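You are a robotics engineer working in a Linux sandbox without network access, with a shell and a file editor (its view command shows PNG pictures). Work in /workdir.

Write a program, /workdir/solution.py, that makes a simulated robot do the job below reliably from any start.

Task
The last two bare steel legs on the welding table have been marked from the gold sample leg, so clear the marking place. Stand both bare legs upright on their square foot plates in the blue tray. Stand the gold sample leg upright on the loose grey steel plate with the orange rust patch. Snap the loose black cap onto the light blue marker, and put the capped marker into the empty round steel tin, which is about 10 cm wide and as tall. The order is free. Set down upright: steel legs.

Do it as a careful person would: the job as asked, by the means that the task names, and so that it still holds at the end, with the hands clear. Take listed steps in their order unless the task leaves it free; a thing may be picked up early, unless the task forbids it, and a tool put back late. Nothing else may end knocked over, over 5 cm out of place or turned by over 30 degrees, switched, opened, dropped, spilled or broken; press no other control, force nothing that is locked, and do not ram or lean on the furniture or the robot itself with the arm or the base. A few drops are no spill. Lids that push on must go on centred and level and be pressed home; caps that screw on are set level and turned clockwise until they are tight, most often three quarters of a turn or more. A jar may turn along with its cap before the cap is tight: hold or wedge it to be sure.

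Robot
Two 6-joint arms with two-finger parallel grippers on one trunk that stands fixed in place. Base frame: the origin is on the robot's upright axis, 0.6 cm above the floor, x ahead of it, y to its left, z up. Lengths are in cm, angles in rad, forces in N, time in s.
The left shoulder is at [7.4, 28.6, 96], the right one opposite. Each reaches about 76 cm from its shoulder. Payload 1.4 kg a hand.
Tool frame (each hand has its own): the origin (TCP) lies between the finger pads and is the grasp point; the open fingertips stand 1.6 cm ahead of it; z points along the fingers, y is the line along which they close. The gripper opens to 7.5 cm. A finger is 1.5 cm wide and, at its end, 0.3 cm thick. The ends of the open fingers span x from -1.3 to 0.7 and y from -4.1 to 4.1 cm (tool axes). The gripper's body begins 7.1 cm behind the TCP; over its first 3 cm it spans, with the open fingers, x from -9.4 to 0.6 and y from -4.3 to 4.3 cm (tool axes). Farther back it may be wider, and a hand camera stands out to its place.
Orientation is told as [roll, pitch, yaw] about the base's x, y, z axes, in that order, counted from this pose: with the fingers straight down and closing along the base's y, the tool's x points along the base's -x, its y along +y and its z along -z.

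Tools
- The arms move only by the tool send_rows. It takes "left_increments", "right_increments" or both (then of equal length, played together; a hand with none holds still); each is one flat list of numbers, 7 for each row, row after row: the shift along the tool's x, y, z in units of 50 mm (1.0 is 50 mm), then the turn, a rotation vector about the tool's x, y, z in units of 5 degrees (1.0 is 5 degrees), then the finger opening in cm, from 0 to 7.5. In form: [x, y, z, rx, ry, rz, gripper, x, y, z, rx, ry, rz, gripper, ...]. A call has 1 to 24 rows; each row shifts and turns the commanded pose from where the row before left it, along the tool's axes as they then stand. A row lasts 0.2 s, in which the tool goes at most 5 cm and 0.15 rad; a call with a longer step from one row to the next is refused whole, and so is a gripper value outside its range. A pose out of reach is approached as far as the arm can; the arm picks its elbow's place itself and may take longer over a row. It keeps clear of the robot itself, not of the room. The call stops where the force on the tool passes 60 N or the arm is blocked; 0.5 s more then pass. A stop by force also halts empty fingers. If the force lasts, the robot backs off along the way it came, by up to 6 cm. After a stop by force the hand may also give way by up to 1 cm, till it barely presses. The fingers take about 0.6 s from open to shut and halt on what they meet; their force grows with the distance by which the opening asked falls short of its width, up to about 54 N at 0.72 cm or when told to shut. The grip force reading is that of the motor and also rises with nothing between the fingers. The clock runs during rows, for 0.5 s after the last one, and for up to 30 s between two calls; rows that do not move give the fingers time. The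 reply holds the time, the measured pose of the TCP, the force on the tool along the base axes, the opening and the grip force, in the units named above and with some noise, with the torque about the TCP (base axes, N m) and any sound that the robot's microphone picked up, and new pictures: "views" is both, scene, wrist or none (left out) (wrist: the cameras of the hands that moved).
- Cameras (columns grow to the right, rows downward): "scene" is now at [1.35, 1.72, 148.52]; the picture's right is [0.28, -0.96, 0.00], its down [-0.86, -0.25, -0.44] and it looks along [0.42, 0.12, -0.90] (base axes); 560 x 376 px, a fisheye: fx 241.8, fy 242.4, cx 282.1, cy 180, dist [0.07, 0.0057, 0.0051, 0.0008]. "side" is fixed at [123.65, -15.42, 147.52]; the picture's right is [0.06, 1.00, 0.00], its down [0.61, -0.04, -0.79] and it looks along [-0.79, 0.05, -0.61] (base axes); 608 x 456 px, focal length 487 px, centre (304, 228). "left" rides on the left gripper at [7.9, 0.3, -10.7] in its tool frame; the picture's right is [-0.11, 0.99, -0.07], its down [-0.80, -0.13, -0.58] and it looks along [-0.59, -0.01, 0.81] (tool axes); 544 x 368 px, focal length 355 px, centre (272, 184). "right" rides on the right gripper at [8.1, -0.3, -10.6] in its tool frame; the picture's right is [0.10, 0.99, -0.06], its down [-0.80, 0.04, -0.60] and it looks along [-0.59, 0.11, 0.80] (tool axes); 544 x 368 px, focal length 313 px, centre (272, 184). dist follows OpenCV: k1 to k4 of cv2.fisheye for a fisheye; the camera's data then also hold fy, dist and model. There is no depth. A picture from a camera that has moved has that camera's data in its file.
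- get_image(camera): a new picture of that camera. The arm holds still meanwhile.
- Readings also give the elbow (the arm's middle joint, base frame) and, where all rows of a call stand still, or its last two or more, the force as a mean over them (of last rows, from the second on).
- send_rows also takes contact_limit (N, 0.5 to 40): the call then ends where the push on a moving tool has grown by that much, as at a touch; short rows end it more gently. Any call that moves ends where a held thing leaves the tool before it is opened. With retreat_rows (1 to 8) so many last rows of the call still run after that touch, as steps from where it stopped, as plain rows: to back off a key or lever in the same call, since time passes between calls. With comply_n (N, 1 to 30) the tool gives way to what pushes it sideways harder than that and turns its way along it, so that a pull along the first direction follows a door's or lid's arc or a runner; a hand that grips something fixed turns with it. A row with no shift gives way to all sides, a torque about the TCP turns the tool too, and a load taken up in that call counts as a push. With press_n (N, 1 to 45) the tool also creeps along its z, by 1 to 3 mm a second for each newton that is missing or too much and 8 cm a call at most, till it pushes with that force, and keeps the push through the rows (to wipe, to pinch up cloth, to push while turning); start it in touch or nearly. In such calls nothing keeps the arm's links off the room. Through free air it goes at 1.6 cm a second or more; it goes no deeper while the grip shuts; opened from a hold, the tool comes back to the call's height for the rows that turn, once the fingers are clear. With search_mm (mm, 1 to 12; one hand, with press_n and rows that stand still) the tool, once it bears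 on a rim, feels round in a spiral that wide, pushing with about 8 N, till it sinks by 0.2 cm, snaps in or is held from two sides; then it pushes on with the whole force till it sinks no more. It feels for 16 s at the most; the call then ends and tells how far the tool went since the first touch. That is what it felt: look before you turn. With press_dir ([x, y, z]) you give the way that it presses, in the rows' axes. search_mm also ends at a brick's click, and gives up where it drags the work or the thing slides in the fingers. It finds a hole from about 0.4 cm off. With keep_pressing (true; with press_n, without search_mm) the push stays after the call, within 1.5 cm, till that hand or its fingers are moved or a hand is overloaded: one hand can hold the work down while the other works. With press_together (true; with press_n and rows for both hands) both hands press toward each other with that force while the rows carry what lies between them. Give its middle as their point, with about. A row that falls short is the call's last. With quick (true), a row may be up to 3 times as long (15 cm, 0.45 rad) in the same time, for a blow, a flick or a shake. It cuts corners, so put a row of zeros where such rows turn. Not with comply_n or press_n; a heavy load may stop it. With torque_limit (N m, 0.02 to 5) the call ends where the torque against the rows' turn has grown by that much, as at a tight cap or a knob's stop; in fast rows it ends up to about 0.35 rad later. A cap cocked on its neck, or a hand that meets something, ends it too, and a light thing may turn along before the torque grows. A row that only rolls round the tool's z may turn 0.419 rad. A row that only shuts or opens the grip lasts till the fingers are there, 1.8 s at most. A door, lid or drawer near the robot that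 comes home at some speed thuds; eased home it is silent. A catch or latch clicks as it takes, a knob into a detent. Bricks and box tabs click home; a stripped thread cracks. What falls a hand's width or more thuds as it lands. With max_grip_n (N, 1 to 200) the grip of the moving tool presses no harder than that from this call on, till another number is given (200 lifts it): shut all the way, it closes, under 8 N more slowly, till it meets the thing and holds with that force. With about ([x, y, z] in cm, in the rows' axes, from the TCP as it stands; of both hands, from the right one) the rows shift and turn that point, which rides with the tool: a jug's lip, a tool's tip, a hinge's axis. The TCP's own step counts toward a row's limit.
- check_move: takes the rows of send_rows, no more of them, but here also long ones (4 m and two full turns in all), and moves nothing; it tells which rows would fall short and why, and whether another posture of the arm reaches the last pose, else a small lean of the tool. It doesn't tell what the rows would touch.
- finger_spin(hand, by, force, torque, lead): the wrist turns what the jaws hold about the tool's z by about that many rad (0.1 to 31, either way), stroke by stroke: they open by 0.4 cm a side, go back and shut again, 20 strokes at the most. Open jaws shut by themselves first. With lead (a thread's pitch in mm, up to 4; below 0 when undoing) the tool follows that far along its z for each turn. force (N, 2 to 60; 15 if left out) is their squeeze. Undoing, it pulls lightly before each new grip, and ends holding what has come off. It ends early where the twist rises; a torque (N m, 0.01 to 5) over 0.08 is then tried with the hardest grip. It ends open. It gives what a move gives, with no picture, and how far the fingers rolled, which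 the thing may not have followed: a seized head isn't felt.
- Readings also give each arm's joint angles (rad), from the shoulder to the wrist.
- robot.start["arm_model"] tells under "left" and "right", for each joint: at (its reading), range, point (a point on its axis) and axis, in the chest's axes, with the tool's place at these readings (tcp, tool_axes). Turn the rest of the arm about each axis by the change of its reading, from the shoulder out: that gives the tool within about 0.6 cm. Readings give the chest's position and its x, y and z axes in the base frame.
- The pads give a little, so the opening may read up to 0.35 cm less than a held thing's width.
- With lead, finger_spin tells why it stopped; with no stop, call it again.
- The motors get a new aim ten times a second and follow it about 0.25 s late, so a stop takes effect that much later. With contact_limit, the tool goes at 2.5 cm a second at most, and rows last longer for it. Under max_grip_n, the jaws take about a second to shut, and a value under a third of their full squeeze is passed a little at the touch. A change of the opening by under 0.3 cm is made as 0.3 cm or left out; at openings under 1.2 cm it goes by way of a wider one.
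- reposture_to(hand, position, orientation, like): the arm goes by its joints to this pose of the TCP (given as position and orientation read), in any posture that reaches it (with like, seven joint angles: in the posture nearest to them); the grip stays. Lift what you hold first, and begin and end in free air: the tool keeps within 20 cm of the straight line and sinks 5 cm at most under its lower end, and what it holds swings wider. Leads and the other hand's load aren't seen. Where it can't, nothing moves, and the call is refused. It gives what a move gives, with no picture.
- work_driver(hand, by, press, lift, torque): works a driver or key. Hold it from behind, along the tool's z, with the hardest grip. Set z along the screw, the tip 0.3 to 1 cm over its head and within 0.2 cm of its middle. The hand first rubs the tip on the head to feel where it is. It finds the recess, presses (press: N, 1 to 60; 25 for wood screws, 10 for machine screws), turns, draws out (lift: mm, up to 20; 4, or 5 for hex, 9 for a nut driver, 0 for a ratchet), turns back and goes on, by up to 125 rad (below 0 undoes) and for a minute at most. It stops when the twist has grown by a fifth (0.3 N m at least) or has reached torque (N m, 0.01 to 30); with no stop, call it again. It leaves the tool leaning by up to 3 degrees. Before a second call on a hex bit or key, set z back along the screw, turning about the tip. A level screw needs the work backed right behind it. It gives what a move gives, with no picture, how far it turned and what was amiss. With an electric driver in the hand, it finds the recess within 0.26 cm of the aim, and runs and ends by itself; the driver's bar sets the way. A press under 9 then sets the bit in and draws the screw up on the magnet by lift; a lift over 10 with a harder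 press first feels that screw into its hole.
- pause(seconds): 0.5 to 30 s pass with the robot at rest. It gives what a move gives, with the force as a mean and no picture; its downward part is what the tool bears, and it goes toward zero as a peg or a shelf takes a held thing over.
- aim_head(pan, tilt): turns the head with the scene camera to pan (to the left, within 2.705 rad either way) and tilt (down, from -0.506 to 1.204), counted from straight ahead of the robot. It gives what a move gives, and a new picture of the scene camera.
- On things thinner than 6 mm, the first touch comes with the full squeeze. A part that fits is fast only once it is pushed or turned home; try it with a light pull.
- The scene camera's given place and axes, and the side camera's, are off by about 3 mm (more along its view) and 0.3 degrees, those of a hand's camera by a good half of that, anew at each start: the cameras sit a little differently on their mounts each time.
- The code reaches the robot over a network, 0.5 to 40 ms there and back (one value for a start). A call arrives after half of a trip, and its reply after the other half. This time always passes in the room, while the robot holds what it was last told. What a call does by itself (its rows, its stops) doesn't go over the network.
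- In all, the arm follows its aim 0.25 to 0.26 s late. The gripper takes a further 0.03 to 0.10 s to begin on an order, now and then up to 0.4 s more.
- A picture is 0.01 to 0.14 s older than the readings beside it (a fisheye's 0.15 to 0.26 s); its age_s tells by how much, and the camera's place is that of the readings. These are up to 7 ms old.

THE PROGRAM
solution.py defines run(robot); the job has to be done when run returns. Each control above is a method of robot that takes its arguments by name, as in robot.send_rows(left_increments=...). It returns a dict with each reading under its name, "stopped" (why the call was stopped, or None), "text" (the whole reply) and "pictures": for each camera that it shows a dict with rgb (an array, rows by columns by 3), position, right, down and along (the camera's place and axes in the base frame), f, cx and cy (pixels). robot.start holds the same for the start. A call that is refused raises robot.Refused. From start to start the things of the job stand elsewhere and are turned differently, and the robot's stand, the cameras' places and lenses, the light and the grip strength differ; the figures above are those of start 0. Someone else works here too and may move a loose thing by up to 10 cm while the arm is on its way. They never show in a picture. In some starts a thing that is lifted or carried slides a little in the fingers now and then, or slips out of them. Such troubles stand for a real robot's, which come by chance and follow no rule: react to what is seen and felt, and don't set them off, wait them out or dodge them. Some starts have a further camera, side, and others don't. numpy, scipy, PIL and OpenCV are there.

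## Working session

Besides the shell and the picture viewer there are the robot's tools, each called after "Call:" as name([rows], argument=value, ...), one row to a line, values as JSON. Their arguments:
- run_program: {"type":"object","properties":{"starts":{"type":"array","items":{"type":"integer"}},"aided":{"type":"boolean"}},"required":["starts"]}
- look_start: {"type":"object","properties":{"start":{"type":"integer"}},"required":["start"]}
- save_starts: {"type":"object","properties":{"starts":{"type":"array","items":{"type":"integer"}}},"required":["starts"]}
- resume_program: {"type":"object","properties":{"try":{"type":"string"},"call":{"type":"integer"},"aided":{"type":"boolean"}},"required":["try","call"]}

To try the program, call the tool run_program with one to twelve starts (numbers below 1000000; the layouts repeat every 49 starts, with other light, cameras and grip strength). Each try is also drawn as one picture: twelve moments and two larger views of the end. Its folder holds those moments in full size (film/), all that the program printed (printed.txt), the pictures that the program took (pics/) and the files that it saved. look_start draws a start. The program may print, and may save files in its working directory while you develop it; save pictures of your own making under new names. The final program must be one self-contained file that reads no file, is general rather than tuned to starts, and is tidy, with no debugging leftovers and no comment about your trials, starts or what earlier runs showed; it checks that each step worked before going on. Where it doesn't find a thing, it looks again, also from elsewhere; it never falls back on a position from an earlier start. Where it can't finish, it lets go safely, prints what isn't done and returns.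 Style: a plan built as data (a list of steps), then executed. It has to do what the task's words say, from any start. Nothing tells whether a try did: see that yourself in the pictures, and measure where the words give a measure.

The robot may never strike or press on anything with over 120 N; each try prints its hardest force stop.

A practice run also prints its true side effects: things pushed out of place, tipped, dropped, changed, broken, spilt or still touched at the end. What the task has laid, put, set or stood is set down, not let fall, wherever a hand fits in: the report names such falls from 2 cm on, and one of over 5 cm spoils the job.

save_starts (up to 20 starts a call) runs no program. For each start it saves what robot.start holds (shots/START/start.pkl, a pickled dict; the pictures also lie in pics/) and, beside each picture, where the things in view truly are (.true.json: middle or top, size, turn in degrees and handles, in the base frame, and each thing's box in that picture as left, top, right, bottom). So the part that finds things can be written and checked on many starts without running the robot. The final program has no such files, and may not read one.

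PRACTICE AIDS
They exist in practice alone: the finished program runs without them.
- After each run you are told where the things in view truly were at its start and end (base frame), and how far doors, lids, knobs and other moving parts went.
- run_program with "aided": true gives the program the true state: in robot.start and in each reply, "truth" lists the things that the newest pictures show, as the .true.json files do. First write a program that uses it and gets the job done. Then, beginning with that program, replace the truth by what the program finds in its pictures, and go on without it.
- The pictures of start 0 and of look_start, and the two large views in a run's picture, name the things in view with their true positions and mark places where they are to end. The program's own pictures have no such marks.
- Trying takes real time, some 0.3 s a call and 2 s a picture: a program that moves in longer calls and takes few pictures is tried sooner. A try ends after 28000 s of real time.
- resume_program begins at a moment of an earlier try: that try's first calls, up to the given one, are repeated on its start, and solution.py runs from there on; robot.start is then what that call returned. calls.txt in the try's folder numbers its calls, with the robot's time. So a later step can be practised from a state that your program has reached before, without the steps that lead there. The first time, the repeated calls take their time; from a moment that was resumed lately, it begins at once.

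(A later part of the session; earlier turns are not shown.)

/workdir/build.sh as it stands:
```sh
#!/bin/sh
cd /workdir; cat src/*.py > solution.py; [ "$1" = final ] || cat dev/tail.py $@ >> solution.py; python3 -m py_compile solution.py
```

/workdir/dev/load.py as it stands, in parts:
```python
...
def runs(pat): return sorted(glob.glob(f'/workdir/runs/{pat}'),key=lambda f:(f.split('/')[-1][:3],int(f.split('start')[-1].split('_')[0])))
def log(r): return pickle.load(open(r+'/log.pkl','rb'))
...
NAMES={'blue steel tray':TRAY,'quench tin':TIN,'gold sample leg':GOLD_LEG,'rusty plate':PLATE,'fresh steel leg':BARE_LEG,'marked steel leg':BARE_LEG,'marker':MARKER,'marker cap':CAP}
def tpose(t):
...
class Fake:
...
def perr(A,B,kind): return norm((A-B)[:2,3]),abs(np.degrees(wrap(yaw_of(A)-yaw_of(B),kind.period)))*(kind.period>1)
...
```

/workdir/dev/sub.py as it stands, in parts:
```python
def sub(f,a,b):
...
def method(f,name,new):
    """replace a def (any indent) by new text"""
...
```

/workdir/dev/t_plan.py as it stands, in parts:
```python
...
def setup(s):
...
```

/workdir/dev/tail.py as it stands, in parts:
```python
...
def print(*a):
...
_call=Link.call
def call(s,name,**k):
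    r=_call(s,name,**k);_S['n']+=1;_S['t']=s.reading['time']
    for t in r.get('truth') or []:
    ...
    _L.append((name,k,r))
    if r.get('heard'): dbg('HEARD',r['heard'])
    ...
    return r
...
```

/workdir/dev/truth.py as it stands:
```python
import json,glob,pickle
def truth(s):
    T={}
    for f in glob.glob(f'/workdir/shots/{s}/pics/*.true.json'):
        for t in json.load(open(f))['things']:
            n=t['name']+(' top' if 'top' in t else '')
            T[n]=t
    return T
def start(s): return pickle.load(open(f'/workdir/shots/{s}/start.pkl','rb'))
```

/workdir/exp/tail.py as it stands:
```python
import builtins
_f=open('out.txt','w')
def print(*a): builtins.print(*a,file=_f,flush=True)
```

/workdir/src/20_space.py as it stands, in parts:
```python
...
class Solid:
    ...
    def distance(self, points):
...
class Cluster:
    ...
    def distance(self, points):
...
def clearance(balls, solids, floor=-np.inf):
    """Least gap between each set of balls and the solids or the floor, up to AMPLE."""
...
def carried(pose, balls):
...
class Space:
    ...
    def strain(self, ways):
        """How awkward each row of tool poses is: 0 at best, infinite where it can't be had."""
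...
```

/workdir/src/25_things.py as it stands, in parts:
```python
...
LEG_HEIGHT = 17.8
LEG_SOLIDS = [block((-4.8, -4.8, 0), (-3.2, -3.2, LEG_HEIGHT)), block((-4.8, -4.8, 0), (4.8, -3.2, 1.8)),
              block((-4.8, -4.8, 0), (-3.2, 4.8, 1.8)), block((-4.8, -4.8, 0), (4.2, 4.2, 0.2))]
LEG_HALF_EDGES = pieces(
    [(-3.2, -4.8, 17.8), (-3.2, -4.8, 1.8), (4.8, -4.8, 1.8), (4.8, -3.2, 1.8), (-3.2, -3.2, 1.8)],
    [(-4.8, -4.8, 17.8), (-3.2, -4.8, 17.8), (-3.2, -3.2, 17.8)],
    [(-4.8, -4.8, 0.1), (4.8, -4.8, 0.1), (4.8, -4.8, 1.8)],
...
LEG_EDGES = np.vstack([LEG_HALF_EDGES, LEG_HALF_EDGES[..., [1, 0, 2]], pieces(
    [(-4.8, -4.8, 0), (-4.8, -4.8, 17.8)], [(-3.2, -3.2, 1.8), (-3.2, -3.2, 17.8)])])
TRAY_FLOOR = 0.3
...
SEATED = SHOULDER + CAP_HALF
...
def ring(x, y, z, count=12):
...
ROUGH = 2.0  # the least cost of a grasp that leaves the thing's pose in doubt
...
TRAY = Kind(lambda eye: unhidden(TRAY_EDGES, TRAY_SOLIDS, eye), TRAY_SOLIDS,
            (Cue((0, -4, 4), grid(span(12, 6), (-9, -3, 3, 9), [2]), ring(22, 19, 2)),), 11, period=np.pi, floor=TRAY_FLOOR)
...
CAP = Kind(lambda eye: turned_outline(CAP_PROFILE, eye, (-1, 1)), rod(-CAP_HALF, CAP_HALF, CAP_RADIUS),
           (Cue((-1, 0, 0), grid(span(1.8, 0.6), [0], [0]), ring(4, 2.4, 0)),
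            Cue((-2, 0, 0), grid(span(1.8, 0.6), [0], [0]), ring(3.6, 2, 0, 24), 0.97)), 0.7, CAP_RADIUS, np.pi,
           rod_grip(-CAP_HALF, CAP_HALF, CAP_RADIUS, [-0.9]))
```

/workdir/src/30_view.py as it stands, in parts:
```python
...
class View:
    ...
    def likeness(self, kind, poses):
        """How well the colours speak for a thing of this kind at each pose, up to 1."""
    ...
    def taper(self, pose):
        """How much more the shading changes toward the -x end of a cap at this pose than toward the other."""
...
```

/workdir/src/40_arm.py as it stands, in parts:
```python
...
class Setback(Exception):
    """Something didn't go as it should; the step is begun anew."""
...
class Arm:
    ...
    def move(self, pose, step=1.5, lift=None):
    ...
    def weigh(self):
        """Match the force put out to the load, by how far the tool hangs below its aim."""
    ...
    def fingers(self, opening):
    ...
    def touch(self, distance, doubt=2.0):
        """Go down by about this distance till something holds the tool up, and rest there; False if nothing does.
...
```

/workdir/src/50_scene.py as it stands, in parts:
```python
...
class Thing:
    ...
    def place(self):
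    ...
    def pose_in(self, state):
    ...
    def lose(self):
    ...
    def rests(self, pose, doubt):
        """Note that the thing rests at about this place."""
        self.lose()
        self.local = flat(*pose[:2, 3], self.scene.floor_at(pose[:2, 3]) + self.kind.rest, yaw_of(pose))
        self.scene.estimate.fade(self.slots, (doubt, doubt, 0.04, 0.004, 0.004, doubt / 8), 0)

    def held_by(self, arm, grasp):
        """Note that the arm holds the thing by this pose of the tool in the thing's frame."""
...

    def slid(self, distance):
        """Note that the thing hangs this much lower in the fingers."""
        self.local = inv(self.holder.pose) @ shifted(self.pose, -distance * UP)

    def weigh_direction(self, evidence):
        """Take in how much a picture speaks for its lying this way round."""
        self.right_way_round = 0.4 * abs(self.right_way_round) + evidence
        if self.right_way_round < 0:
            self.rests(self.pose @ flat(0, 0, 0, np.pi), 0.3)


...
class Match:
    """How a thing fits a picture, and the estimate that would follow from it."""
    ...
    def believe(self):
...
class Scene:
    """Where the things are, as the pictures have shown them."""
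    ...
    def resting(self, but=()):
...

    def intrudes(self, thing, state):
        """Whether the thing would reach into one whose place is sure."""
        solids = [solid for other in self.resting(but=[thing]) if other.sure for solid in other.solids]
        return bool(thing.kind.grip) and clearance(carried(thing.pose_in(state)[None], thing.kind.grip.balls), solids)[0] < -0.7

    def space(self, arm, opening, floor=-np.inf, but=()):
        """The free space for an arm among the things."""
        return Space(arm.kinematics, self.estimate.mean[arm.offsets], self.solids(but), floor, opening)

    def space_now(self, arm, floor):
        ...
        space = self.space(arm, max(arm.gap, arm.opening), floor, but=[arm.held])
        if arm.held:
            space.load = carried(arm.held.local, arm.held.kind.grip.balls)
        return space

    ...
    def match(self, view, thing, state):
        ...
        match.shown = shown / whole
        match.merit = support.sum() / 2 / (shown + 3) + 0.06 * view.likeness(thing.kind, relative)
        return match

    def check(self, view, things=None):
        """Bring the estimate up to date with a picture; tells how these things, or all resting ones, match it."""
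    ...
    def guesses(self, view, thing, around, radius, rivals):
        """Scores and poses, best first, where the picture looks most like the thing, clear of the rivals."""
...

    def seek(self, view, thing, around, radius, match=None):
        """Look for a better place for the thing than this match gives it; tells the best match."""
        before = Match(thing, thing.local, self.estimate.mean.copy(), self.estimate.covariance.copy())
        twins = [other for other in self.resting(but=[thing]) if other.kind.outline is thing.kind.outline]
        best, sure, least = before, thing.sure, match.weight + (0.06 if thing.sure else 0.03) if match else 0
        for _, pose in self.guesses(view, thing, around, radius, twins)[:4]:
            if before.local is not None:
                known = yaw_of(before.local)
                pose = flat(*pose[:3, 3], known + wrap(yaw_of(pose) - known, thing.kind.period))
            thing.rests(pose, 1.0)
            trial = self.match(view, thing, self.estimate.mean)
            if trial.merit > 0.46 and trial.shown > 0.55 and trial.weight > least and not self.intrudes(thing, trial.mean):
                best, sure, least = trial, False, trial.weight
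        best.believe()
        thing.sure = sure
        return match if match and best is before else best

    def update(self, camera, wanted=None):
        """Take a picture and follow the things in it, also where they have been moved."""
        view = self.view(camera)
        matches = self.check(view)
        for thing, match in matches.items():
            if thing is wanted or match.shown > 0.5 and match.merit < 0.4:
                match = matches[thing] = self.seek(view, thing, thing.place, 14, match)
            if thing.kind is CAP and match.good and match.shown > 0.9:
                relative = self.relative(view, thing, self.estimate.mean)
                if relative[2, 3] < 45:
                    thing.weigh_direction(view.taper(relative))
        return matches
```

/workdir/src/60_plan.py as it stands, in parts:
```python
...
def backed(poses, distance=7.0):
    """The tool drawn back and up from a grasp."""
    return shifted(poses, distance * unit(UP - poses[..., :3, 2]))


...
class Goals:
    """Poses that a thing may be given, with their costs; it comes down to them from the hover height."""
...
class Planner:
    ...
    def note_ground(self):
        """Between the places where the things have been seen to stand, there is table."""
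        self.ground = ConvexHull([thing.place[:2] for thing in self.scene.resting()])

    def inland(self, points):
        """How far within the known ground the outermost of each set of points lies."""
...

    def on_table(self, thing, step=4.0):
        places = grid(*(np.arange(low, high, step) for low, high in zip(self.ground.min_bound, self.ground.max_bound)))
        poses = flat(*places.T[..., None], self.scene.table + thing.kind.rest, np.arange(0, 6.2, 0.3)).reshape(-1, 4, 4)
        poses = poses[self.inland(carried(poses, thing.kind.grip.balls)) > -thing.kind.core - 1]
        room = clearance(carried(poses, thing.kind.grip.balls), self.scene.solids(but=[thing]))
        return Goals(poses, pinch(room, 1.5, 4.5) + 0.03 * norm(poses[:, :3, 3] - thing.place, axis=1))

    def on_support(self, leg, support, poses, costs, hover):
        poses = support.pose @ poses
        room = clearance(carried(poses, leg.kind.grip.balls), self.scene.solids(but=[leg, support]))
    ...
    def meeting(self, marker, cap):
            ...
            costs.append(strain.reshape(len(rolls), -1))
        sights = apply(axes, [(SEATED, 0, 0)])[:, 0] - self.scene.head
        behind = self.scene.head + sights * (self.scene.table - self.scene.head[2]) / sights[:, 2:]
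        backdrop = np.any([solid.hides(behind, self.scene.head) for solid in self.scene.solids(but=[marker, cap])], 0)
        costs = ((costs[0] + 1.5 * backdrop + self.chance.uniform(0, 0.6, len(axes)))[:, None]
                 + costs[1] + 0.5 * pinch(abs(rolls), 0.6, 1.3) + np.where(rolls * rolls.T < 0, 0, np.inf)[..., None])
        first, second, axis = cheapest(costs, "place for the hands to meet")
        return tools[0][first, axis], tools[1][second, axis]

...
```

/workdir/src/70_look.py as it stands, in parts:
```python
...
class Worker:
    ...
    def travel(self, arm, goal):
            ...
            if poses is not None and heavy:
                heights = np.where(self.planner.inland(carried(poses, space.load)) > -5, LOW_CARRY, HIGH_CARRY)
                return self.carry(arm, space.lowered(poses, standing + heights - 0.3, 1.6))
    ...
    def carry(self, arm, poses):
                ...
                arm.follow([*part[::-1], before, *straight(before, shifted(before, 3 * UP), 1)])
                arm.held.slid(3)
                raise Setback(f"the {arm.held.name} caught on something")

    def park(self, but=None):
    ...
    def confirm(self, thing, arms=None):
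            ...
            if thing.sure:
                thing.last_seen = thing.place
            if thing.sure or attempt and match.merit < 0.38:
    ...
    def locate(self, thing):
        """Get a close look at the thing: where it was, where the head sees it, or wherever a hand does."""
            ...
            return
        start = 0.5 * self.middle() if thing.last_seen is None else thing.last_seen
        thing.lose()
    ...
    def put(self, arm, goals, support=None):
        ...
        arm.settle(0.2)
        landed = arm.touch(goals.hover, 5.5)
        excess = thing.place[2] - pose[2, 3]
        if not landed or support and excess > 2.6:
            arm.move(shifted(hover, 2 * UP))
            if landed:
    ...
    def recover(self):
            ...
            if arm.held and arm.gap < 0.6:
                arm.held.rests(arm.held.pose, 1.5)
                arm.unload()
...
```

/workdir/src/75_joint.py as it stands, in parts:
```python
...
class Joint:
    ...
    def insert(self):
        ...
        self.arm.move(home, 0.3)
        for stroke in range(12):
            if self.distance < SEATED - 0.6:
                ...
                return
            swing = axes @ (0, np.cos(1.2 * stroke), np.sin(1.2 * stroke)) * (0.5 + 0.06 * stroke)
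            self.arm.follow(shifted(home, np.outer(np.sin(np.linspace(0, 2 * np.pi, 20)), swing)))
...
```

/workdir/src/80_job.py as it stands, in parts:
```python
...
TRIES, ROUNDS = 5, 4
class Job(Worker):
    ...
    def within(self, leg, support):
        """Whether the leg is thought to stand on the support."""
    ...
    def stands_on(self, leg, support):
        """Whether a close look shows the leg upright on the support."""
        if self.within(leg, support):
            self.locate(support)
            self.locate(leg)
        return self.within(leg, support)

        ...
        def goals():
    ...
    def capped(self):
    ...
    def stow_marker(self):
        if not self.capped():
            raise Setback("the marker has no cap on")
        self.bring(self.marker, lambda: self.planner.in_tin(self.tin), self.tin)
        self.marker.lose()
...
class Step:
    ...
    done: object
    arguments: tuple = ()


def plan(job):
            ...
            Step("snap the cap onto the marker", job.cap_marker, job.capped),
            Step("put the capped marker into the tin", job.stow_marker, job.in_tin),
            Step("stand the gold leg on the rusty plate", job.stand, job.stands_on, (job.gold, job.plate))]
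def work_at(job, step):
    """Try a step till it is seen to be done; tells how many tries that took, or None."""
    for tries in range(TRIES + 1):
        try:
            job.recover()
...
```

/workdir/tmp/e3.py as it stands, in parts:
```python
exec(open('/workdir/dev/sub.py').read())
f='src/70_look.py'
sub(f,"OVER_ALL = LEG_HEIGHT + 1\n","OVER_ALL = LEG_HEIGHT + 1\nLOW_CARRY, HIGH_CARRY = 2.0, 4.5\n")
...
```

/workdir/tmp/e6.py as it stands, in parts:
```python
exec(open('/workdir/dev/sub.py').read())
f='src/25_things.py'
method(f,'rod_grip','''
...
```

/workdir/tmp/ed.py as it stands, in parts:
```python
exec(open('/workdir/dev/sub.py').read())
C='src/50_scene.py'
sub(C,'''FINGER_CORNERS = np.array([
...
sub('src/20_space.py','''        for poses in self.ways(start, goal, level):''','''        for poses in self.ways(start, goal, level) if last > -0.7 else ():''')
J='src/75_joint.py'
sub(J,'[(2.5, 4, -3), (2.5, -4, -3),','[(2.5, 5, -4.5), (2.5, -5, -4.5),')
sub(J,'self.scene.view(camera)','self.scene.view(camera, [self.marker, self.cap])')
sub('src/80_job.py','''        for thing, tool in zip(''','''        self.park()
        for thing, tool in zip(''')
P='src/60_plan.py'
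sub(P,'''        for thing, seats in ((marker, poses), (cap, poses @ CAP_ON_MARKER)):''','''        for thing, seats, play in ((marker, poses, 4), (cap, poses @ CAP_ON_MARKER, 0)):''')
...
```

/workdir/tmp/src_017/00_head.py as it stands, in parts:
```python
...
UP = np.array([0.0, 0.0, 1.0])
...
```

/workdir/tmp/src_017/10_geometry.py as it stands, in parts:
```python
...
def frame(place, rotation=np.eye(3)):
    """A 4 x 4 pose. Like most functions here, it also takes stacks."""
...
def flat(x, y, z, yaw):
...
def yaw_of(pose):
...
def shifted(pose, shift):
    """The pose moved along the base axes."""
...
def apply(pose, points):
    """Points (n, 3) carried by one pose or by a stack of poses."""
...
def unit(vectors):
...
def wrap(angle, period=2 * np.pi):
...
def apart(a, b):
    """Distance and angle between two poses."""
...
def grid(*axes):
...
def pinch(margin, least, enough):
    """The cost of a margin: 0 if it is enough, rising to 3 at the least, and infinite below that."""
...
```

```bash
cd /workdir && rm -rf tmp/src_021 && cp -r src tmp/src_021 && cat > tmp/e.py <<'E'
exec(open('dev/sub.py').read())
T='src/25_things.py';S='src/50_scene.py';L='src/70_look.py';P='src/60_plan.py';J='src/80_job.py'
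sub(T,'''    [(-3.2, -4.8, 17.8), (-3.2, -4.8, 1.8), (4.8, -4.8, 1.8), (4.8, -3.2, 1.8), (-3.2, -3.2, 1.8)],
''','''    [*grid([-3.2], [-4.8], POST_MARKS), (-3.2, -4.8, 1.8), (4.8, -4.8, 1.8), (4.8, -3.2, 1.8), (-3.2, -3.2, 1.8)],
''')
sub(T,'''    [(-4.8, -4.8, 0), (-4.8, -4.8, 17.8)], [(-3.2, -3.2, 1.8), (-3.2, -3.2, 17.8)])])''',
'''    [*grid([-4.8], [-4.8], POST_MARKS), (-4.8, -4.8, 0)], [*grid([-3.2], [-3.2], POST_MARKS), (-3.2, -3.2, 1.8)])])''')
sub(T,'''LEG_SOLIDS = [block''','''POST_MARKS = LEG_HEIGHT - 0.8 * np.arange(5)  # short pieces at the top, which is all that a level hand sees
LEG_SOLIDS = [block''')
sub(P,'unit(UP - poses[..., :3, 2])','unit(0.5 * UP - poses[..., :3, 2])')
method(S,'slid','''
    def slid(self, distance):
        """Note that a leg hangs this much lower in the fingers, as far as its post allows."""
        spare = self.heavy * max(LEG_HEIGHT - inv(self.local)[2, 3], 0)
        self.local = inv(self.holder.pose) @ shifted(self.pose, -min(distance, spare) * UP)

    def unmoved(self, state):
        """Whether the thing would rest where it was last seen or left."""
        return self.last_seen is not None and np.less(apart(self.last_seen, self.pose_in(state)), (1.8, 0.15)).all()
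''')
method(S,'floor_at','''
    def supports_at(self, place):
        foot = np.array([*place[:2], self.table + 0.1])
        return [thing for thing in self.resting() if thing.kind.floor and thing.solids[-1].distance(foot) < 0.2]

    def floor_at(self, place):
        """How far over the table a thing at this place stands."""
        return max([thing.kind.floor for thing in self.supports_at(place)], default=0)

    def stacked_with(self, thing):
        return [other for other in self.resting(but=[thing])
                if other in self.supports_at(thing.place) or thing in self.supports_at(other.place)]
''')
method(S,'intrudes','''
    def intrudes(self, thing, state):
        """Whether the thing would reach into one whose place is sure."""
        if not thing.kind.grip:
            return False
        solids = [solid for other in self.resting(but=[thing]) if other.sure for solid in other.solids]
        balls = np.vstack([thing.kind.grip.balls * (part, part, 1, 1) for part in (1, 0.75, 0.5)])
        return clearance(carried(thing.pose_in(state)[None], balls), solids)[0] < -0.62
''')
sub(S,'''        match.merit = support.sum() / 2 / (shown + 3) + 0.06 * view.likeness(thing.kind, relative)
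''','''        match.merit = (support.sum() / 2 / (shown + 3) + 0.06 * view.likeness(thing.kind, relative)
                       + 0.04 * thing.unmoved(match.mean))
''')
method(S,'seek','''
    def seek(self, view, thing, around, radius, match=None):
        """Look for a better place for the thing than this match gives it; tells the best match."""
        before = Match(thing, thing.local, self.estimate.mean.copy(), self.estimate.covariance.copy())
        twins = [other for other in self.resting(but=[thing]) if other.kind.outline is thing.kind.outline]
        best, sure, least = before, thing.sure, match.weight + 0.03 if match else 0
        starts = [(pose, 1.0) for _, pose in self.guesses(view, thing, around, radius, twins)[:4]]
        if thing.last_seen is not None and not (match and match.good and thing.unmoved(match.mean)):
            starts += [(thing.last_seen, doubt) for doubt in (0.7, 3.0)]
        for pose, doubt in starts:
            if before.local is not None:
                known = yaw_of(before.local)
                pose = flat(*pose[:3, 3], known + wrap(yaw_of(pose) - known, thing.kind.period))
            thing.rests(pose, doubt)
            trial = self.match(view, thing, self.estimate.mean)
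            free = all(apart(twin.pose, thing.pose_in(trial.mean))[0] > 8 for twin in twins)
            if (trial.merit > 0.46 and trial.shown > 0.55 and trial.weight > least
                    and free and not self.intrudes(thing, trial.mean)):
                best, sure, least = trial, False, trial.weight
        best.believe()
        thing.sure = sure
        return match if match and best is before else best
''')
method(S,'update','''
    def update(self, camera, wanted=None):
        """Take a picture and follow the things in it, also where they have been moved, singly or as a stack."""
        view = self.view(camera)
        matches = self.check(view)
        for thing in matches:
            match, stack, before = matches[thing], self.stacked_with(thing), thing.pose
            waits = any(other.kind is TRAY and not matches[other].good for other in stack)
            if thing is wanted or match.shown > 0.5 and match.merit < 0.4 and not waits:
                match = matches[thing] = self.seek(view, thing, thing.place, 14, match)
            for other in stack if apart(before, thing.pose)[0] > 1.5 else ():
                if not matches[other].good:
                    other.rests(thing.pose @ inv(before) @ other.pose, 0.8)
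                    other.last_seen = other.pose
                    matches.update(self.check(view, [other]))
            if thing.kind is CAP and match.good and match.shown > 0.9:
                relative = self.relative(view, thing, self.estimate.mean)
                if relative[2, 3] < 45:
                    thing.weigh_direction(view.taper(relative))
        return matches
''')
sub(L,'thing.last_seen = thing.place','thing.last_seen = thing.pose')
sub(L,'if thing.last_seen is None else thing.last_seen','if thing.last_seen is None else thing.last_seen[:3, 3]')
sub(L,'''        if arm.held:
            arm.held.rests(arm.held.pose, 0.7)
''','''        if arm.held:
            arm.held.left(0.7)
''')
sub(L,'arm.held.rests(arm.held.pose, 1.5)','arm.held.left(1.5)')
sub(S,'''    def held_by(self, arm, grasp):''','''    def left(self, doubt):
        """Note that the thing has left the fingers."""
        self.rests(self.pose, doubt)
        self.last_seen = self.pose

    def held_by(self, arm, grasp):''')
sub(L,'''                arm.held.slid(3)
                raise''','''                arm.held.slid(3)
                arm.weigh()
                raise''')
sub(L,'''        landed = arm.touch(goals.hover, 5.5)
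''','''        weight, landed = arm.lift, arm.touch(goals.hover, 5.5)
''')
sub(L,'arm.move(shifted(hover, 2 * UP))','arm.move(shifted(hover, 2 * UP), lift=weight)')
sub(J,'''        if self.within(leg, support):
            self.locate(support)
            self.locate(leg)
''','''        if self.within(leg, support):
            for thing in (support, leg) if support is self.tray else (leg, support):
                self.locate(thing)
''')
sub(J,'''        if not self.capped():
            raise Setback("the marker has no cap on")
''','')
sub(J,'''    arguments: tuple = ()
''','''    arguments: tuple = ()
    needs: object = None
''')
sub(J,'job.stow_marker, job.in_tin),','job.stow_marker, job.in_tin, needs=job.capped),')
sub(J,'''    for tries in range(TRIES + 1):
        try:''','''    if step.needs and not step.needs():
        return None
    for tries in range(TRIES + 1):
        try:''')
E
python3 tmp/e.py && ./build.sh && grep -n "slip\|left the" runs/01[37]_start*/out.txt | cut -c1-170 | head
```

```text
runs/013_start0/out.txt:55:stopped in row 11 (right hand): the held thing left the tool; the commanded pose is now the measured one
runs/013_start0/out.txt:56:[71 234] PRINT stand the first bare leg in the tray: the right arm was stopped: stopped in row 11 (right hand): the held thing left the tool; t
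runs/013_start12/out.txt:52:stopped in row 8 (left hand): the held thing left the tool; the commanded pose is now the measured one
runs/013_start12/out.txt:53:[56 172] PRINT stand the first bare leg in the tray: the left arm was stopped: stopped in row 8 (left hand): the held thing left the tool; the
runs/013_start12/out.txt:89:stopped in row 4 (right hand): the held thing left the tool; the commanded pose is now the measured one
runs/013_start12/out.txt:90:[92 250] PRINT stand the first bare leg in the tray: the right arm was stopped: stopped in row 4 (right hand): the held thing left the tool; t
```

```bash
cd /workdir && export OPENBLAS_NUM_THREADS=1 && cat > dev/t_stack.py <<'E'
exec(open('/workdir/dev/load.py').read())
from multiprocessing import Pool
import copy
cv2.setNumThreads(1)
def one(r):
    L=log(r);s=int(r.split('start')[-1]);rng=np.random.default_rng(s)
    TH=pickle.load(open('/workdir/tmp/lay%d.pkl'%(s%49),'rb'))
    f=Fake(L[0][2]);sc=Scene(f,NAMES);o=[];cnt={}
    tray,tin,gold,plate,fresh,marked,marker,cap=sc.things.values()
    def reset(d):
        for t in sc.things.values(): t.lose()
        for t in (tray,plate,tin,gold,fresh,marked): t.rests(TH[t.name],d);t.sure=True;t.last_seen=t.pose
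    for i,(n,k,x) in enumerate(L[1:]):
        f.reading.update(x)
        for cam in x.get('pictures') or {}:
            if cam=='side' or min(a.gap for a in sc.arms.values())<3: continue
            for t in x['truth']:
                if t['name'] in NAMES and ('centre' in t): TH[t['name']]=tpose(t)
            reset(.5);ins=len(sc.stacked_with(tray));on=len(sc.stacked_with(plate))
            want=[w for w,c in (('tray',ins==2),('leg',ins>0),('plate',on)) if c and cnt.get(w,0)<2]
            if i>50 and not want: continue
            v=sc.view(cam);M=sc.check(v)
            if cam=='scene': continue
            good={t:t.pose for t in sc.resting()}
            for w in want:
                group={'tray':[tray,fresh,marked],'leg':sc.stacked_with(tray)[-1:],'plate':[gold,plate]}[w]
                if min(M[t].shown for t in group)<.62: continue
                cnt[w]=cnt.get(w,0)+1
                keep=sc.estimate.mean.copy(),sc.estimate.covariance.copy(),{t:t.local for t in good}
                d=rng.uniform(3,9);a=rng.uniform(0,7);c=frame(group[0].place)
                D=c@flat(d*np.cos(a),d*np.sin(a),0,rng.uniform(-.3,.3))@inv(c)
                for t in sorted(group,key=lambda t:-t.kind.floor): t.rests(D@t.pose,.2);t.sure=True;t.last_seen=t.pose
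                t0=time.time();N=sc.update(cam,group[0])
                o.append('%d %d %s d%.1f '%(s,i+1,w,d)+' | '.join('%.2f>%.2f e%.1f/%d'%(M[t].merit,N[t].merit,*perr(t.pose,good[t],t.kind)) for t in group)+' %.0fs'%(time.time()-t0))
                sc.estimate.mean,sc.estimate.covariance=keep[0],keep[1]
                for t in good: t.local=keep[2][t];t.last_seen=t.pose;t.sure=True
    return o
for r in runs('017*')[:8]:
    with Pool(1) as p: print('\n'.join(p.apply(one,(r,))),flush=True)
E
timeout 570 python3 dev/t_stack.py
```

```text
0 88 leg d6.8 0.56>0.50 e0.1/0 2s
0 90 leg d3.1 0.57>0.18 e3.1/14 2s
0 139 tray d6.6 0.61>0.58 e0.1/0 | 0.55>0.54 e0.1/0 | 0.57>0.58 e0.1/0 2s
0 141 tray d8.6 0.60>0.56 e0.0/0 | 0.55>0.57 e0.0/0 | 0.55>0.55 e0.0/0 2s
0 548 plate d8.1 0.69>0.65 e0.0/0 | 0.59>0.58 e0.2/0 2s
0 550 plate d4.1 0.69>0.66 e0.0/0 | 0.59>0.59 e0.0/0 2s
2 83 leg d4.6 0.52>0.50 e0.3/3 2s
2 85 leg d3.6 0.49>0.46 e0.0/1 2s
2 130 tray d4.1 0.63>0.61 e0.2/0 | 0.55>0.56 e0.0/0 | 0.55>0.55 e0.0/0 2s
2 132 tray d6.9 0.60>0.52 e2.3/0 | 0.57>0.54 e0.2/0 | 0.56>0.52 e0.2/0 2s
2 563 plate d5.6 0.65>0.61 e0.0/0 | 0.61>0.59 e0.0/0 2s
2 565 plate d6.8 0.66>0.62 e0.1/0 | 0.61>0.61 e0.1/0 2s
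3 91 leg d3.5 0.55>0.51 e0.0/0 2s
3 93 leg d6.5 0.53>0.49 e0.0/0 2s
3 138 tray d5.9 0.62>0.57 e0.0/0 | 0.52>0.53 e0.0/0 | 0.53>0.52 e0.0/0 2s
3 140 tray d3.7 0.63>0.59 e0.0/0 | 0.57>0.56 e0.0/0 | 0.48>0.48 e0.0/0 2s
3 547 plate d5.6 0.66>0.63 e0.1/0 | 0.59>0.59 e0.1/0 2s
3 549 plate d8.7 0.67>0.64 e0.1/0 | 0.63>0.63 e0.1/0 2s
4 120 leg d8.7 0.56>0.52 e0.1/0 2s
4 122 leg d3.5 0.58>0.54 e0.0/0 2s
4 165 tray d7.8 0.58>0.54 e0.0/0 | 0.51>0.50 e0.0/0 | 0.56>0.56 e0.0/0 2s
4 263 tray d6.3 0.58>0.52 e0.1/0 | 0.56>0.55 e0.1/0 | 0.52>0.53 e0.1/0 1s
4 690 plate d5.6 0.63>0.60 e0.1/0 | 0.58>0.61 e0.2/0 2s
4 692 plate d5.2 0.62>0.58 e0.0/0 | 0.59>0.59 e0.0/0 2s
5 85 leg d7.8 0.53>0.50 e0.0/0 2s
5 87 leg d4.7 0.54>0.49 e0.0/0 2s
5 168 tray d5.5 0.66>0.59 e0.0/0 | 0.57>0.57 e0.0/0 | 0.54>0.54 e0.0/0 2s
5 170 tray d9.0 0.64>0.59 e0.0/0 | 0.56>0.57 e0.0/0 | 0.51>0.50 e0.0/0 1s
5 688 plate d5.6 0.66>0.62 e0.1/0 | 0.57>0.57 e0.1/0 2s
5 690 plate d8.1 0.67>0.63 e0.0/0 | 0.57>0.57 e0.0/0 2s
8 89 leg d5.0 0.49>0.23 e5.0/6 2s
8 91 leg d7.7 0.46>0.33 e7.7/3 2s
8 142 tray d5.6 0.61>0.59 e0.1/0 | 0.48>0.46 e5.2/10 | 0.55>0.57 e0.1/0 1s
8 144 tray d5.9 0.64>0.58 e0.0/0 | 0.46>0.42 e0.1/0 | 0.53>0.52 e0.0/0 2s
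8 592 plate d4.1 0.60>0.57 e0.1/0 | 0.56>0.56 e0.0/0 2s
8 594 plate d5.5 0.63>0.61 e0.0/0 | 0.54>0.53 e0.0/0 2s
10 148 leg d8.7 0.52>0.48 e0.1/0 2s
10 150 leg d3.9 0.54>0.50 e0.0/0 2s
10 200 tray d7.1 0.62>0.58 e0.0/0 | 0.52>0.51 e0.0/0 | 0.48>0.48 e0.0/0 2s
10 392 tray d8.7 0.55>0.49 e0.1/0 | 0.50>0.46 e0.1/0 | 0.49>0.48 e0.1/0 2s
10 591 plate d6.5 0.73>0.68 e0.0/0 | 0.55>0.56 e0.0/0 2s
10 593 plate d8.6 0.72>0.68 e0.0/0 | 0.55>0.55 e0.0/0 2s
11 96 leg d3.8 0.69>0.51 e0.4/3 2s
11 98 leg d3.2 0.61>0.57 e0.0/0 2s
11 142 tray d3.4 0.59>0.56 e0.0/0 | 0.61>0.60 e0.0/0 | 0.57>0.56 e0.0/0 2s
11 239 tray d6.7 0.61>0.54 e0.0/0 | 0.50>0.48 e0.0/0 | 0.50>0.50 e0.1/0 2s
11 621 plate d7.0 0.60>0.56 e0.1/0 | 0.54>0.54 e0.1/0 2s
11 623 plate d7.7 0.58>0.48 e0.0/0 | 0.55>0.55 e0.0/0 2s
```

```bash
cd /workdir && export OPENBLAS_NUM_THREADS=1 && ls shots/27/pics; python3 dev/viz.py 2 1.2 shots/27/pics/*scene.png shots/27/pics/*side.png; timeout 550 python3 dev/t_plan.py 27 0 13 41; cat > tmp/a.py <<'E'
exec(open('/workdir/dev/load.py').read())
for n,p in pickle.load(open('tmp/lay27.pkl','rb')).items(): print(n,p[:3,3],round(yaw_of(p),2))
E
python3 tmp/a.py
```

```text
000_left.json
000_left.png
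000_left.true.json
000_right.json
000_right.png
000_right.true.json
000_scene.json
000_scene.png
000_scene.true.json
000_side.json
000_side.png
000_side.true.json
27 | r0.2 | r0.9 | FAIL [ inf 0.16 6.02  inf] | r4.1 13s
 0 | r0.7 | l0.5 | r0.1 t0.6 l0.3 t0.4 [ 28.  -6. 103.] tin l0.8 | r2.4 3s
13 | l0.9 | l0.8 | cap:l6.3 l0.2 t0.4 r0.2 t0.7 [ 28.  -6. 105.] tin l0.9 | r3.7 r0.3 14s
41 | r0.4 | r1.0 | r1.6 t0.1 l0.5 t0.4 [ 28.  -6. 104.] tin l1.6 | r0.1 7s
fresh steel leg [  3.7 -67.6  73. ] -1.15
blue steel tray [ 26.7 -77.2  73. ] -1.43
marked steel leg [ 65.6 -57.   73. ] 0.84
gold sample leg [  4.8 -89.   73. ] -0.02
rusty plate [  5.2  -46.6   72.95] -3.02
marker [ 18.4 -50.4  73.6] -1.19
quench tin [ 51.7 -32.2  73. ] 1.06
marker cap [ 25.7 -42.6  73.7] -1.5
```

View /workdir/tmp/m.jpg

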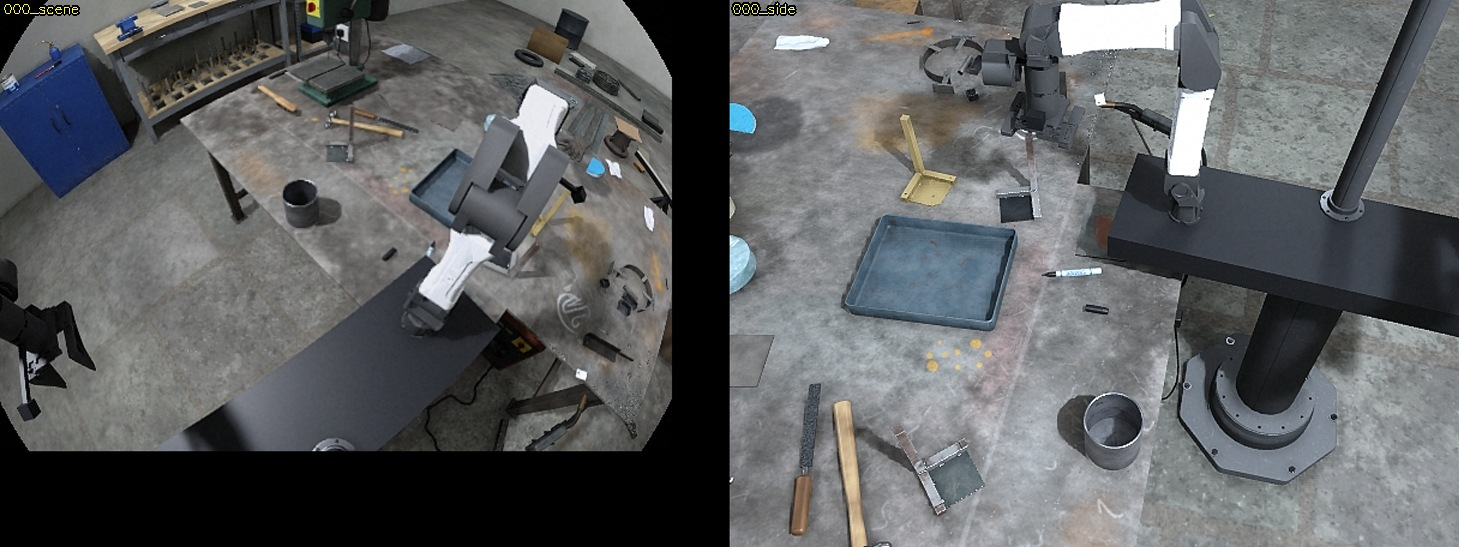

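```bash
cd /workdir && export OPENBLAS_NUM_THREADS=1 && cat > tmp/e.py <<'E'
exec(open('dev/sub.py').read())
T='src/25_things.py';S='src/50_scene.py';L='src/70_look.py';P='src/60_plan.py';J='src/80_job.py'
sub(P,'''        self.ground = ConvexHull([thing.place[:2] for thing in self.scene.resting()])''',
'''        feet = [thing.place + thing.kind.core * ring(1, 1, 0) for thing in self.scene.resting()]
        self.ground = ConvexHull(np.vstack(feet)[:, :2])''')
method(P,'on_table','''
    def on_table(self, thing, step=4.0):
        places = grid(*(np.arange(low, high, step) for low, high in zip(self.ground.min_bound, self.ground.max_bound)))
        poses = flat(*places.T[..., None], self.scene.table + thing.kind.rest, np.arange(0, 6.2, 0.3)).reshape(-1, 4, 4)
        costs = 0.4 * pinch(self.inland(carried(poses, thing.kind.grip.balls)), -1, 3)
        spots = Goals(poses, costs + 0.03 * norm(poses[:, :3, 3] - thing.place, axis=1))
        room = clearance(carried(spots.poses, thing.kind.grip.balls), self.scene.solids(but=[thing]))
        return Goals(spots.poses, spots.costs + pinch(room, 1.5, 4.5))
''')
sub(P,'''        sights = apply(axes, [(SEATED, 0, 0)])[:, 0] - self.scene.head
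''','''        joints = apply(axes, [(SEATED, 0, 0)])
        sights = joints[:, 0] - self.scene.head
''')
sub(P,'''        costs = ((costs[0] + 1.5 * backdrop + self.chance.uniform(0, 0.6, len(axes)))[:, None]
                 + costs[1] + 0.5 * pinch(abs(rolls), 0.6, 1.3) + np.where(rolls * rolls.T < 0, 0, np.inf)[..., None])
''','''        by_place = 1.5 * backdrop - 0.1 * self.inland(joints).clip(-15, 0) + self.chance.uniform(0, 0.6, len(axes))
        costs = ((costs[0] + by_place)[:, None] + costs[1] + 0.5 * pinch(abs(rolls), 0.6, 1.3)
                 + np.where(rolls * rolls.T < 0, 0, np.inf)[..., None])
''')
sub(L,'space.load)) > -5, LOW','space.load)) > -1.5, LOW')
E
python3 tmp/e.py && timeout 570 python3 dev/t_plan.py
```

```text
 0 | r0.7 | l0.5 | r0.1 t0.6 l0.3 t0.4 [ 28.  -6. 103.] tin l0.8 | r2.4 4s
 1 | r0.7 | l0.6 | cap:r3.3 l0.6 t0.2 r0.1 t0.6 [ 28.   6. 103.] tin l1.8 | r3.5 r0.0 22s
 2 | r0.6 | l2.4 | l1.8 t0.4 r2.8 t0.2 [ 28.  -6. 104.] tin l0.9 | r0.3 3s
 3 | r0.8 | l1.3 | l0.3 t0.6 r0.8 t0.4 [ 28.   6. 105.] tin l0.7 | r0.9 2s
 4 | r0.8 | l1.3 | l0.2 t0.6 r1.6 t0.2 [ 28.   0. 105.] tin l0.8 | r0.3 2s
 5 | l1.1 | l0.6 | l0.1 t0.6 r2.5 t0.4 [ 28.   6. 104.] tin l0.7 | r3.9 r0.0 5s
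 6 | r7.7 r3.9 | l3.2 | l0.3 t0.6 r0.3 t0.4 [ 40. -12. 103.] tin l0.7 | r0.4 2s
 7 | r1.1 | l0.9 | r0.1 t0.6 l0.1 t0.6 [ 40.  12. 104.] tin l0.6 | r0.6 2s
 8 | r1.1 | l1.1 | l0.1 t0.6 r1.0 t0.4 [ 28.  12. 103.] tin l0.7 | r3.8 r0.4 4s
 9 | l0.9 | l0.6 | l0.1 t0.6 r2.0 t0.2 [ 34.  -6. 104.] tin l0.9 | r0.6 2s
10 | r3.6 l0.8 | l1.0 | l0.1 t0.6 r0.3 t0.4 [ 28.   0. 103.] tin l0.7 | r3.9 r0.2 6s
11 | r0.2 | r0.9 | ker:r4.0 l0.5 t0.7 r1.2 t0.4 [ 28. -12. 104.] tin r0.8 | r0.3 17s
12 | l0.9 | l0.6 | l0.2 t0.6 r1.6 t0.2 [ 28. -12. 104.] tin l0.7 | r3.9 r-0.0 5s
13 | l0.9 | l0.8 | cap:r6.5 l0.2 t0.4 r0.1 t0.6 [ 28.  -6. 105.] tin l0.9 | r3.8 r0.4 13s
14 | l0.9 | l0.9 | l0.2 t0.4 r2.2 t0.2 [ 28.  -6. 104.] tin l0.9 | r0.9 3s
15 | r0.7 | l0.4 | cap:r3.8 l0.2 t0.4 r0.1 t0.6 [ 28.  -6. 105.] tin l0.9 | r3.9 r-0.0 18s
16 | r0.7 | l0.7 | l0.1 t0.6 r1.2 t0.4 [ 34.  -6. 103.] tin l0.7 | r0.4 3s
17 | r0.9 | r3.0 | l0.4 t0.6 r1.4 t0.2 [ 34. -12. 104.] tin l0.7 | r0.3 3s
18 | r1.2 | l1.0 | cap:l4.2 l0.7 t0.2 r0.1 t0.6 [ 28.  -6. 103.] tin r0.8 | r3.1 11s
19 | r0.7 | l0.5 | cap:r7.4 l0.1 t0.6 r0.1 t0.6 [ 28.  -6. 103.] tin l0.7 | r4.2 r0.0 17s
20 | r0.6 | l0.2 | l0.4 t0.4 r2.3 t0.2 [ 28. -12. 104.] tin l0.9 | r16.1 r0.2 4s
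21 | r0.5 | l0.3 | cap:l4.1 l2.0 t0.1 r0.1 t0.6 [ 28.   6. 103.] tin r1.0 | r0.3 14s
22 | r1.1 | l0.5 | l0.1 t0.6 r1.3 t0.2 [ 28. -12. 104.] tin l0.7 | r0.5 2s
23 | r0.7 | l0.3 | l0.2 t0.4 r2.0 t0.2 [ 28.  -6. 104.] tin l0.9 | r3.9 r0.1 4s
24 | r1.0 | l0.5 | l0.4 t0.4 r2.1 t0.2 [ 28.  -6. 104.] tin l0.9 | r4.2 r0.2 5s
25 | r1.0 | l0.5 | cap:r3.3 l1.5 t0.1 r0.1 t0.6 [ 28.   6. 104.] tin l3.5 | r0.4 25s
26 | l0.7 | l0.4 | l2.1 t0.4 r2.3 t0.2 [ 28.  -6. 104.] tin l1.2 | r4.1 r-0.0 5s
27 | r0.2 | r0.9 | FAIL [ inf 0.16 6.02  inf] | r4.1 16s
28 | l1.1 | l0.8 | l0.6 t0.4 r0.1 t0.6 [ 28.  12. 103.] tin l0.9 | r12.8 r0.2 4s
29 | r0.7 | l0.7 | l0.5 t0.6 r0.3 t0.4 [ 28.   0. 103.] tin l0.7 | r3.6 r0.1 5s
30 | r0.7 | l0.6 | l0.1 t0.6 r1.8 t0.4 [ 28.   6. 104.] tin l0.7 | r4.9 r0.1 4s
31 | r0.7 | l0.9 | l0.1 t0.6 r0.3 t0.4 [ 28.   6. 104.] tin l0.7 | r2.0 2s
32 | r0.5 | l0.3 | cap:l6.6 l0.2 t0.4 r0.1 t0.6 [ 34.  -6. 104.] tin l0.9 | r1.6 14s
33 | r4.6 r1.9 | l2.1 | l0.2 t0.6 r0.1 t0.6 [ 28.  12. 103.] tin l0.7 | r4.2 r0.0 5s
34 | r3.9 r0.8 | l0.9 | l0.4 t0.6 r0.3 t0.4 [ 28.  12. 105.] tin l0.7 | r4.1 r0.2 5s
35 | r0.8 | l0.9 | l0.2 t0.4 r2.1 t0.2 [ 28.   6. 104.] tin l0.9 | r1.5 2s
36 | r0.6 | l0.9 | l0.7 t0.4 r1.5 t0.4 [ 28.  12. 103.] tin l0.9 | r4.2 r0.0 5s
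37 | r0.5 | l0.5 | l0.1 t0.6 r1.3 t0.2 [ 34.  -6. 104.] tin l0.7 | r3.8 r0.1 4s
38 | l0.9 | l1.0 | l0.1 t0.6 r2.2 t0.4 [ 28.   0. 104.] tin l0.7 | r0.2 2s
39 | r0.5 | l1.4 | l0.1 t0.6 r1.4 t0.2 [ 28. -12. 104.] tin l0.7 | r3.6 r0.0 4s
40 | r0.3 | l0.4 | l1.0 t0.2 r2.1 t0.2 [ 28.  -6. 104.] tin l1.8 | r0.4 3s
41 | r0.4 | r1.0 | r1.6 t0.1 l0.5 t0.4 [ 28.  -6. 104.] tin l1.6 | r0.1 7s
42 | r0.5 | l0.5 | l0.1 t0.6 r0.3 t0.4 [ 34. -12. 104.] tin l0.7 | r0.5 3s
43 | r0.2 | r0.7 | r0.1 t0.6 l0.4 t0.4 [ 34.  -6. 104.] tin r0.7 | r4.7 r0.5 3s
44 | r0.7 | l0.4 | l0.4 t0.6 r0.3 t0.4 [ 28.  12. 104.] tin l0.7 | r0.9 3s
45 | r2.8 | l4.5 l1.7 | l0.2 t0.4 r1.1 t0.4 [ 28.  12. 104.] tin l0.9 | r4.0 r-0.0 5s
46 | l0.9 | l0.8 | l0.2 t0.4 r1.3 t0.2 [ 28.  -0. 103.] tin l1.0 | r2.3 2s
47 | r1.2 | l0.5 | l0.1 t0.6 r1.5 t0.2 [ 28. -12. 103.] tin l0.7 | r0.0 3s
48 | r0.9 | l0.6 | l0.2 t0.4 r1.3 t0.2 [ 28.  -6. 103.] tin l0.9 | r4.0 r0.4 4s
```

```bash
cd /workdir && export OPENBLAS_NUM_THREADS=1 && cat > tmp/a.py <<'E'
__name__='x'
exec(open('/workdir/dev/t_plan.py').read())
sc,pl=setup(27)
tray,tin,gold,plate,fresh,marked,marker,cap=sc.things.values()
for t in (cap,marker):
    G=pl.on_table(t,2.0);c=pl.strain(pl.arms[0],t,t.kind.grip.grasps[t.kind.grip.costs<ROUGH],G);ok=np.isfinite(c).any(0)
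    print(t.name,ok.sum(),np.unique(G.poses[ok][:,:2,3].round(),axis=0))
P=grid(range(16,50,2),range(-42,-20,2))
for y in range(-22,-42,-2):
    o=''
    for x in range(16,52,2):
        G=Goals(flat(x,y,sc.table+.75,np.arange(0,6.2,.3)),np.zeros(21))
        c=pl.strain(pl.arms[0],cap,cap.kind.grip.grasps,G).min()
        o+=('%4.1f'%c if c<99 else '   .')+('*' if pl.inland(np.array([[[x,y,0]]]))>0 else ' ')
    print(y,o)
E
python3 tmp/a.py
```

```text
marker cap 0 []
marker 0 []
-22    .    .  2.8  0.4  0.0  0.0  0.0  0.0  0.0  0.0  0.0  0.0  0.0  0.0  0.0  0.0  1.8    . 
-24    .    .  2.8  0.4  0.0  0.0  0.0  0.0  0.0  0.0  0.0  0.0  0.0  0.0  0.3    .    .    . 
-26    .    .  2.8  0.4  0.0  0.0  0.0  0.0  0.0  0.0  0.0  0.0  0.0  1.3    .    .    .    . 
-28    .    .  3.9  0.8  0.0  0.0  0.0  0.0  0.0  0.0  0.0  0.6    .    .    .    .    .    .*
-30    .    .    .  1.5  0.2  0.0  0.0  0.0  0.0  0.5    .    .    .    .    .*   .*   .*   .*
-32    .    .    .  2.6  0.8  0.0  0.5  0.9    .    .    .*   .*   .*   .*   .*   .*   .*   .*
-34    .    .    .    .  2.4    .    .    .*   .*   .*   .*   .*   .*   .*   .*   .*   .*   .*
-36    .    .    .    .    .*   .*   .*   .*   .*   .*   .*   .*   .*   .*   .*   .*   .*   .*
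-38    .    .*   .*   .*   .*   .*   .*   .*   .*   .*   .*   .*   .*   .*   .*   .*   .*   .*
-40    .*   .*   .*   .*   .*   .*   .*   .*   .*   .*   .*   .*   .*   .*   .*   .*   .*   .*
```

```bash
cd /workdir && export OPENBLAS_NUM_THREADS=1 && cat > tmp/e.py <<'E'
exec(open('dev/sub.py').read())
P='src/60_plan.py'
sub(P,'''        costs = 0.4 * pinch(self.inland(carried(poses, thing.kind.grip.balls)), -1, 3)
''','''        inland = self.inland(carried(poses, thing.kind.grip.balls))
        costs = 0.4 * pinch(inland, -1, 3) if thing.heavy else 2 * pinch(inland, -6, 3)
''')
sub('src/75_joint.py','for stroke in range(12):','for stroke in range(16):')
sub('src/75_joint.py','(0.5 + 0.06 * stroke)','(0.5 + 0.05 * stroke)')
E
python3 tmp/e.py && timeout 570 python3 dev/t_plan.py 27 13 19 32 11 25 && ./build.sh
```

```text
27 | r0.2 | r0.9 | ker:r11.4 l0.4 t0.7 r0.2 t0.6 [ 28.   6. 105.] tin r1.1 | r4.1 26s
13 | l0.9 | l0.8 | cap:r6.5 l0.2 t0.4 r0.1 t0.6 [ 28.  -6. 105.] tin l0.9 | r3.8 r0.4 15s
19 | r0.7 | l0.5 | cap:r7.4 l0.1 t0.6 r0.1 t0.6 [ 28.  -6. 103.] tin l0.7 | r4.2 r0.0 20s
32 | r0.5 | l0.3 | cap:l6.6 l0.2 t0.4 r0.1 t0.6 [ 34.  -6. 104.] tin l0.9 | r1.6 17s
11 | r0.2 | r0.9 | ker:r4.0 l0.5 t0.7 r1.2 t0.4 [ 28. -12. 104.] tin r0.8 | r0.3 18s
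25 | r1.0 | l0.5 | cap:r3.3 l1.5 t0.1 r0.1 t0.6 [ 28.   6. 104.] tin l3.5 | r0.4 32s
```

```bash
cd /workdir && python3 - <<'E'
exec(open('dev/sub.py').read())
sub('dev/tail.py',"    r=_call(s,name,**k);_S['n']+=1;","    if _S['n']>1100: raise RuntimeError('too many calls')\n    r=_call(s,name,**k);_S['n']+=1;")
E
./build.sh; du -sh runs; df -h /workdir | tail -1
```

```text
6.4G	runs
/dev/vda        252G  8.1G   74G  10% /
```

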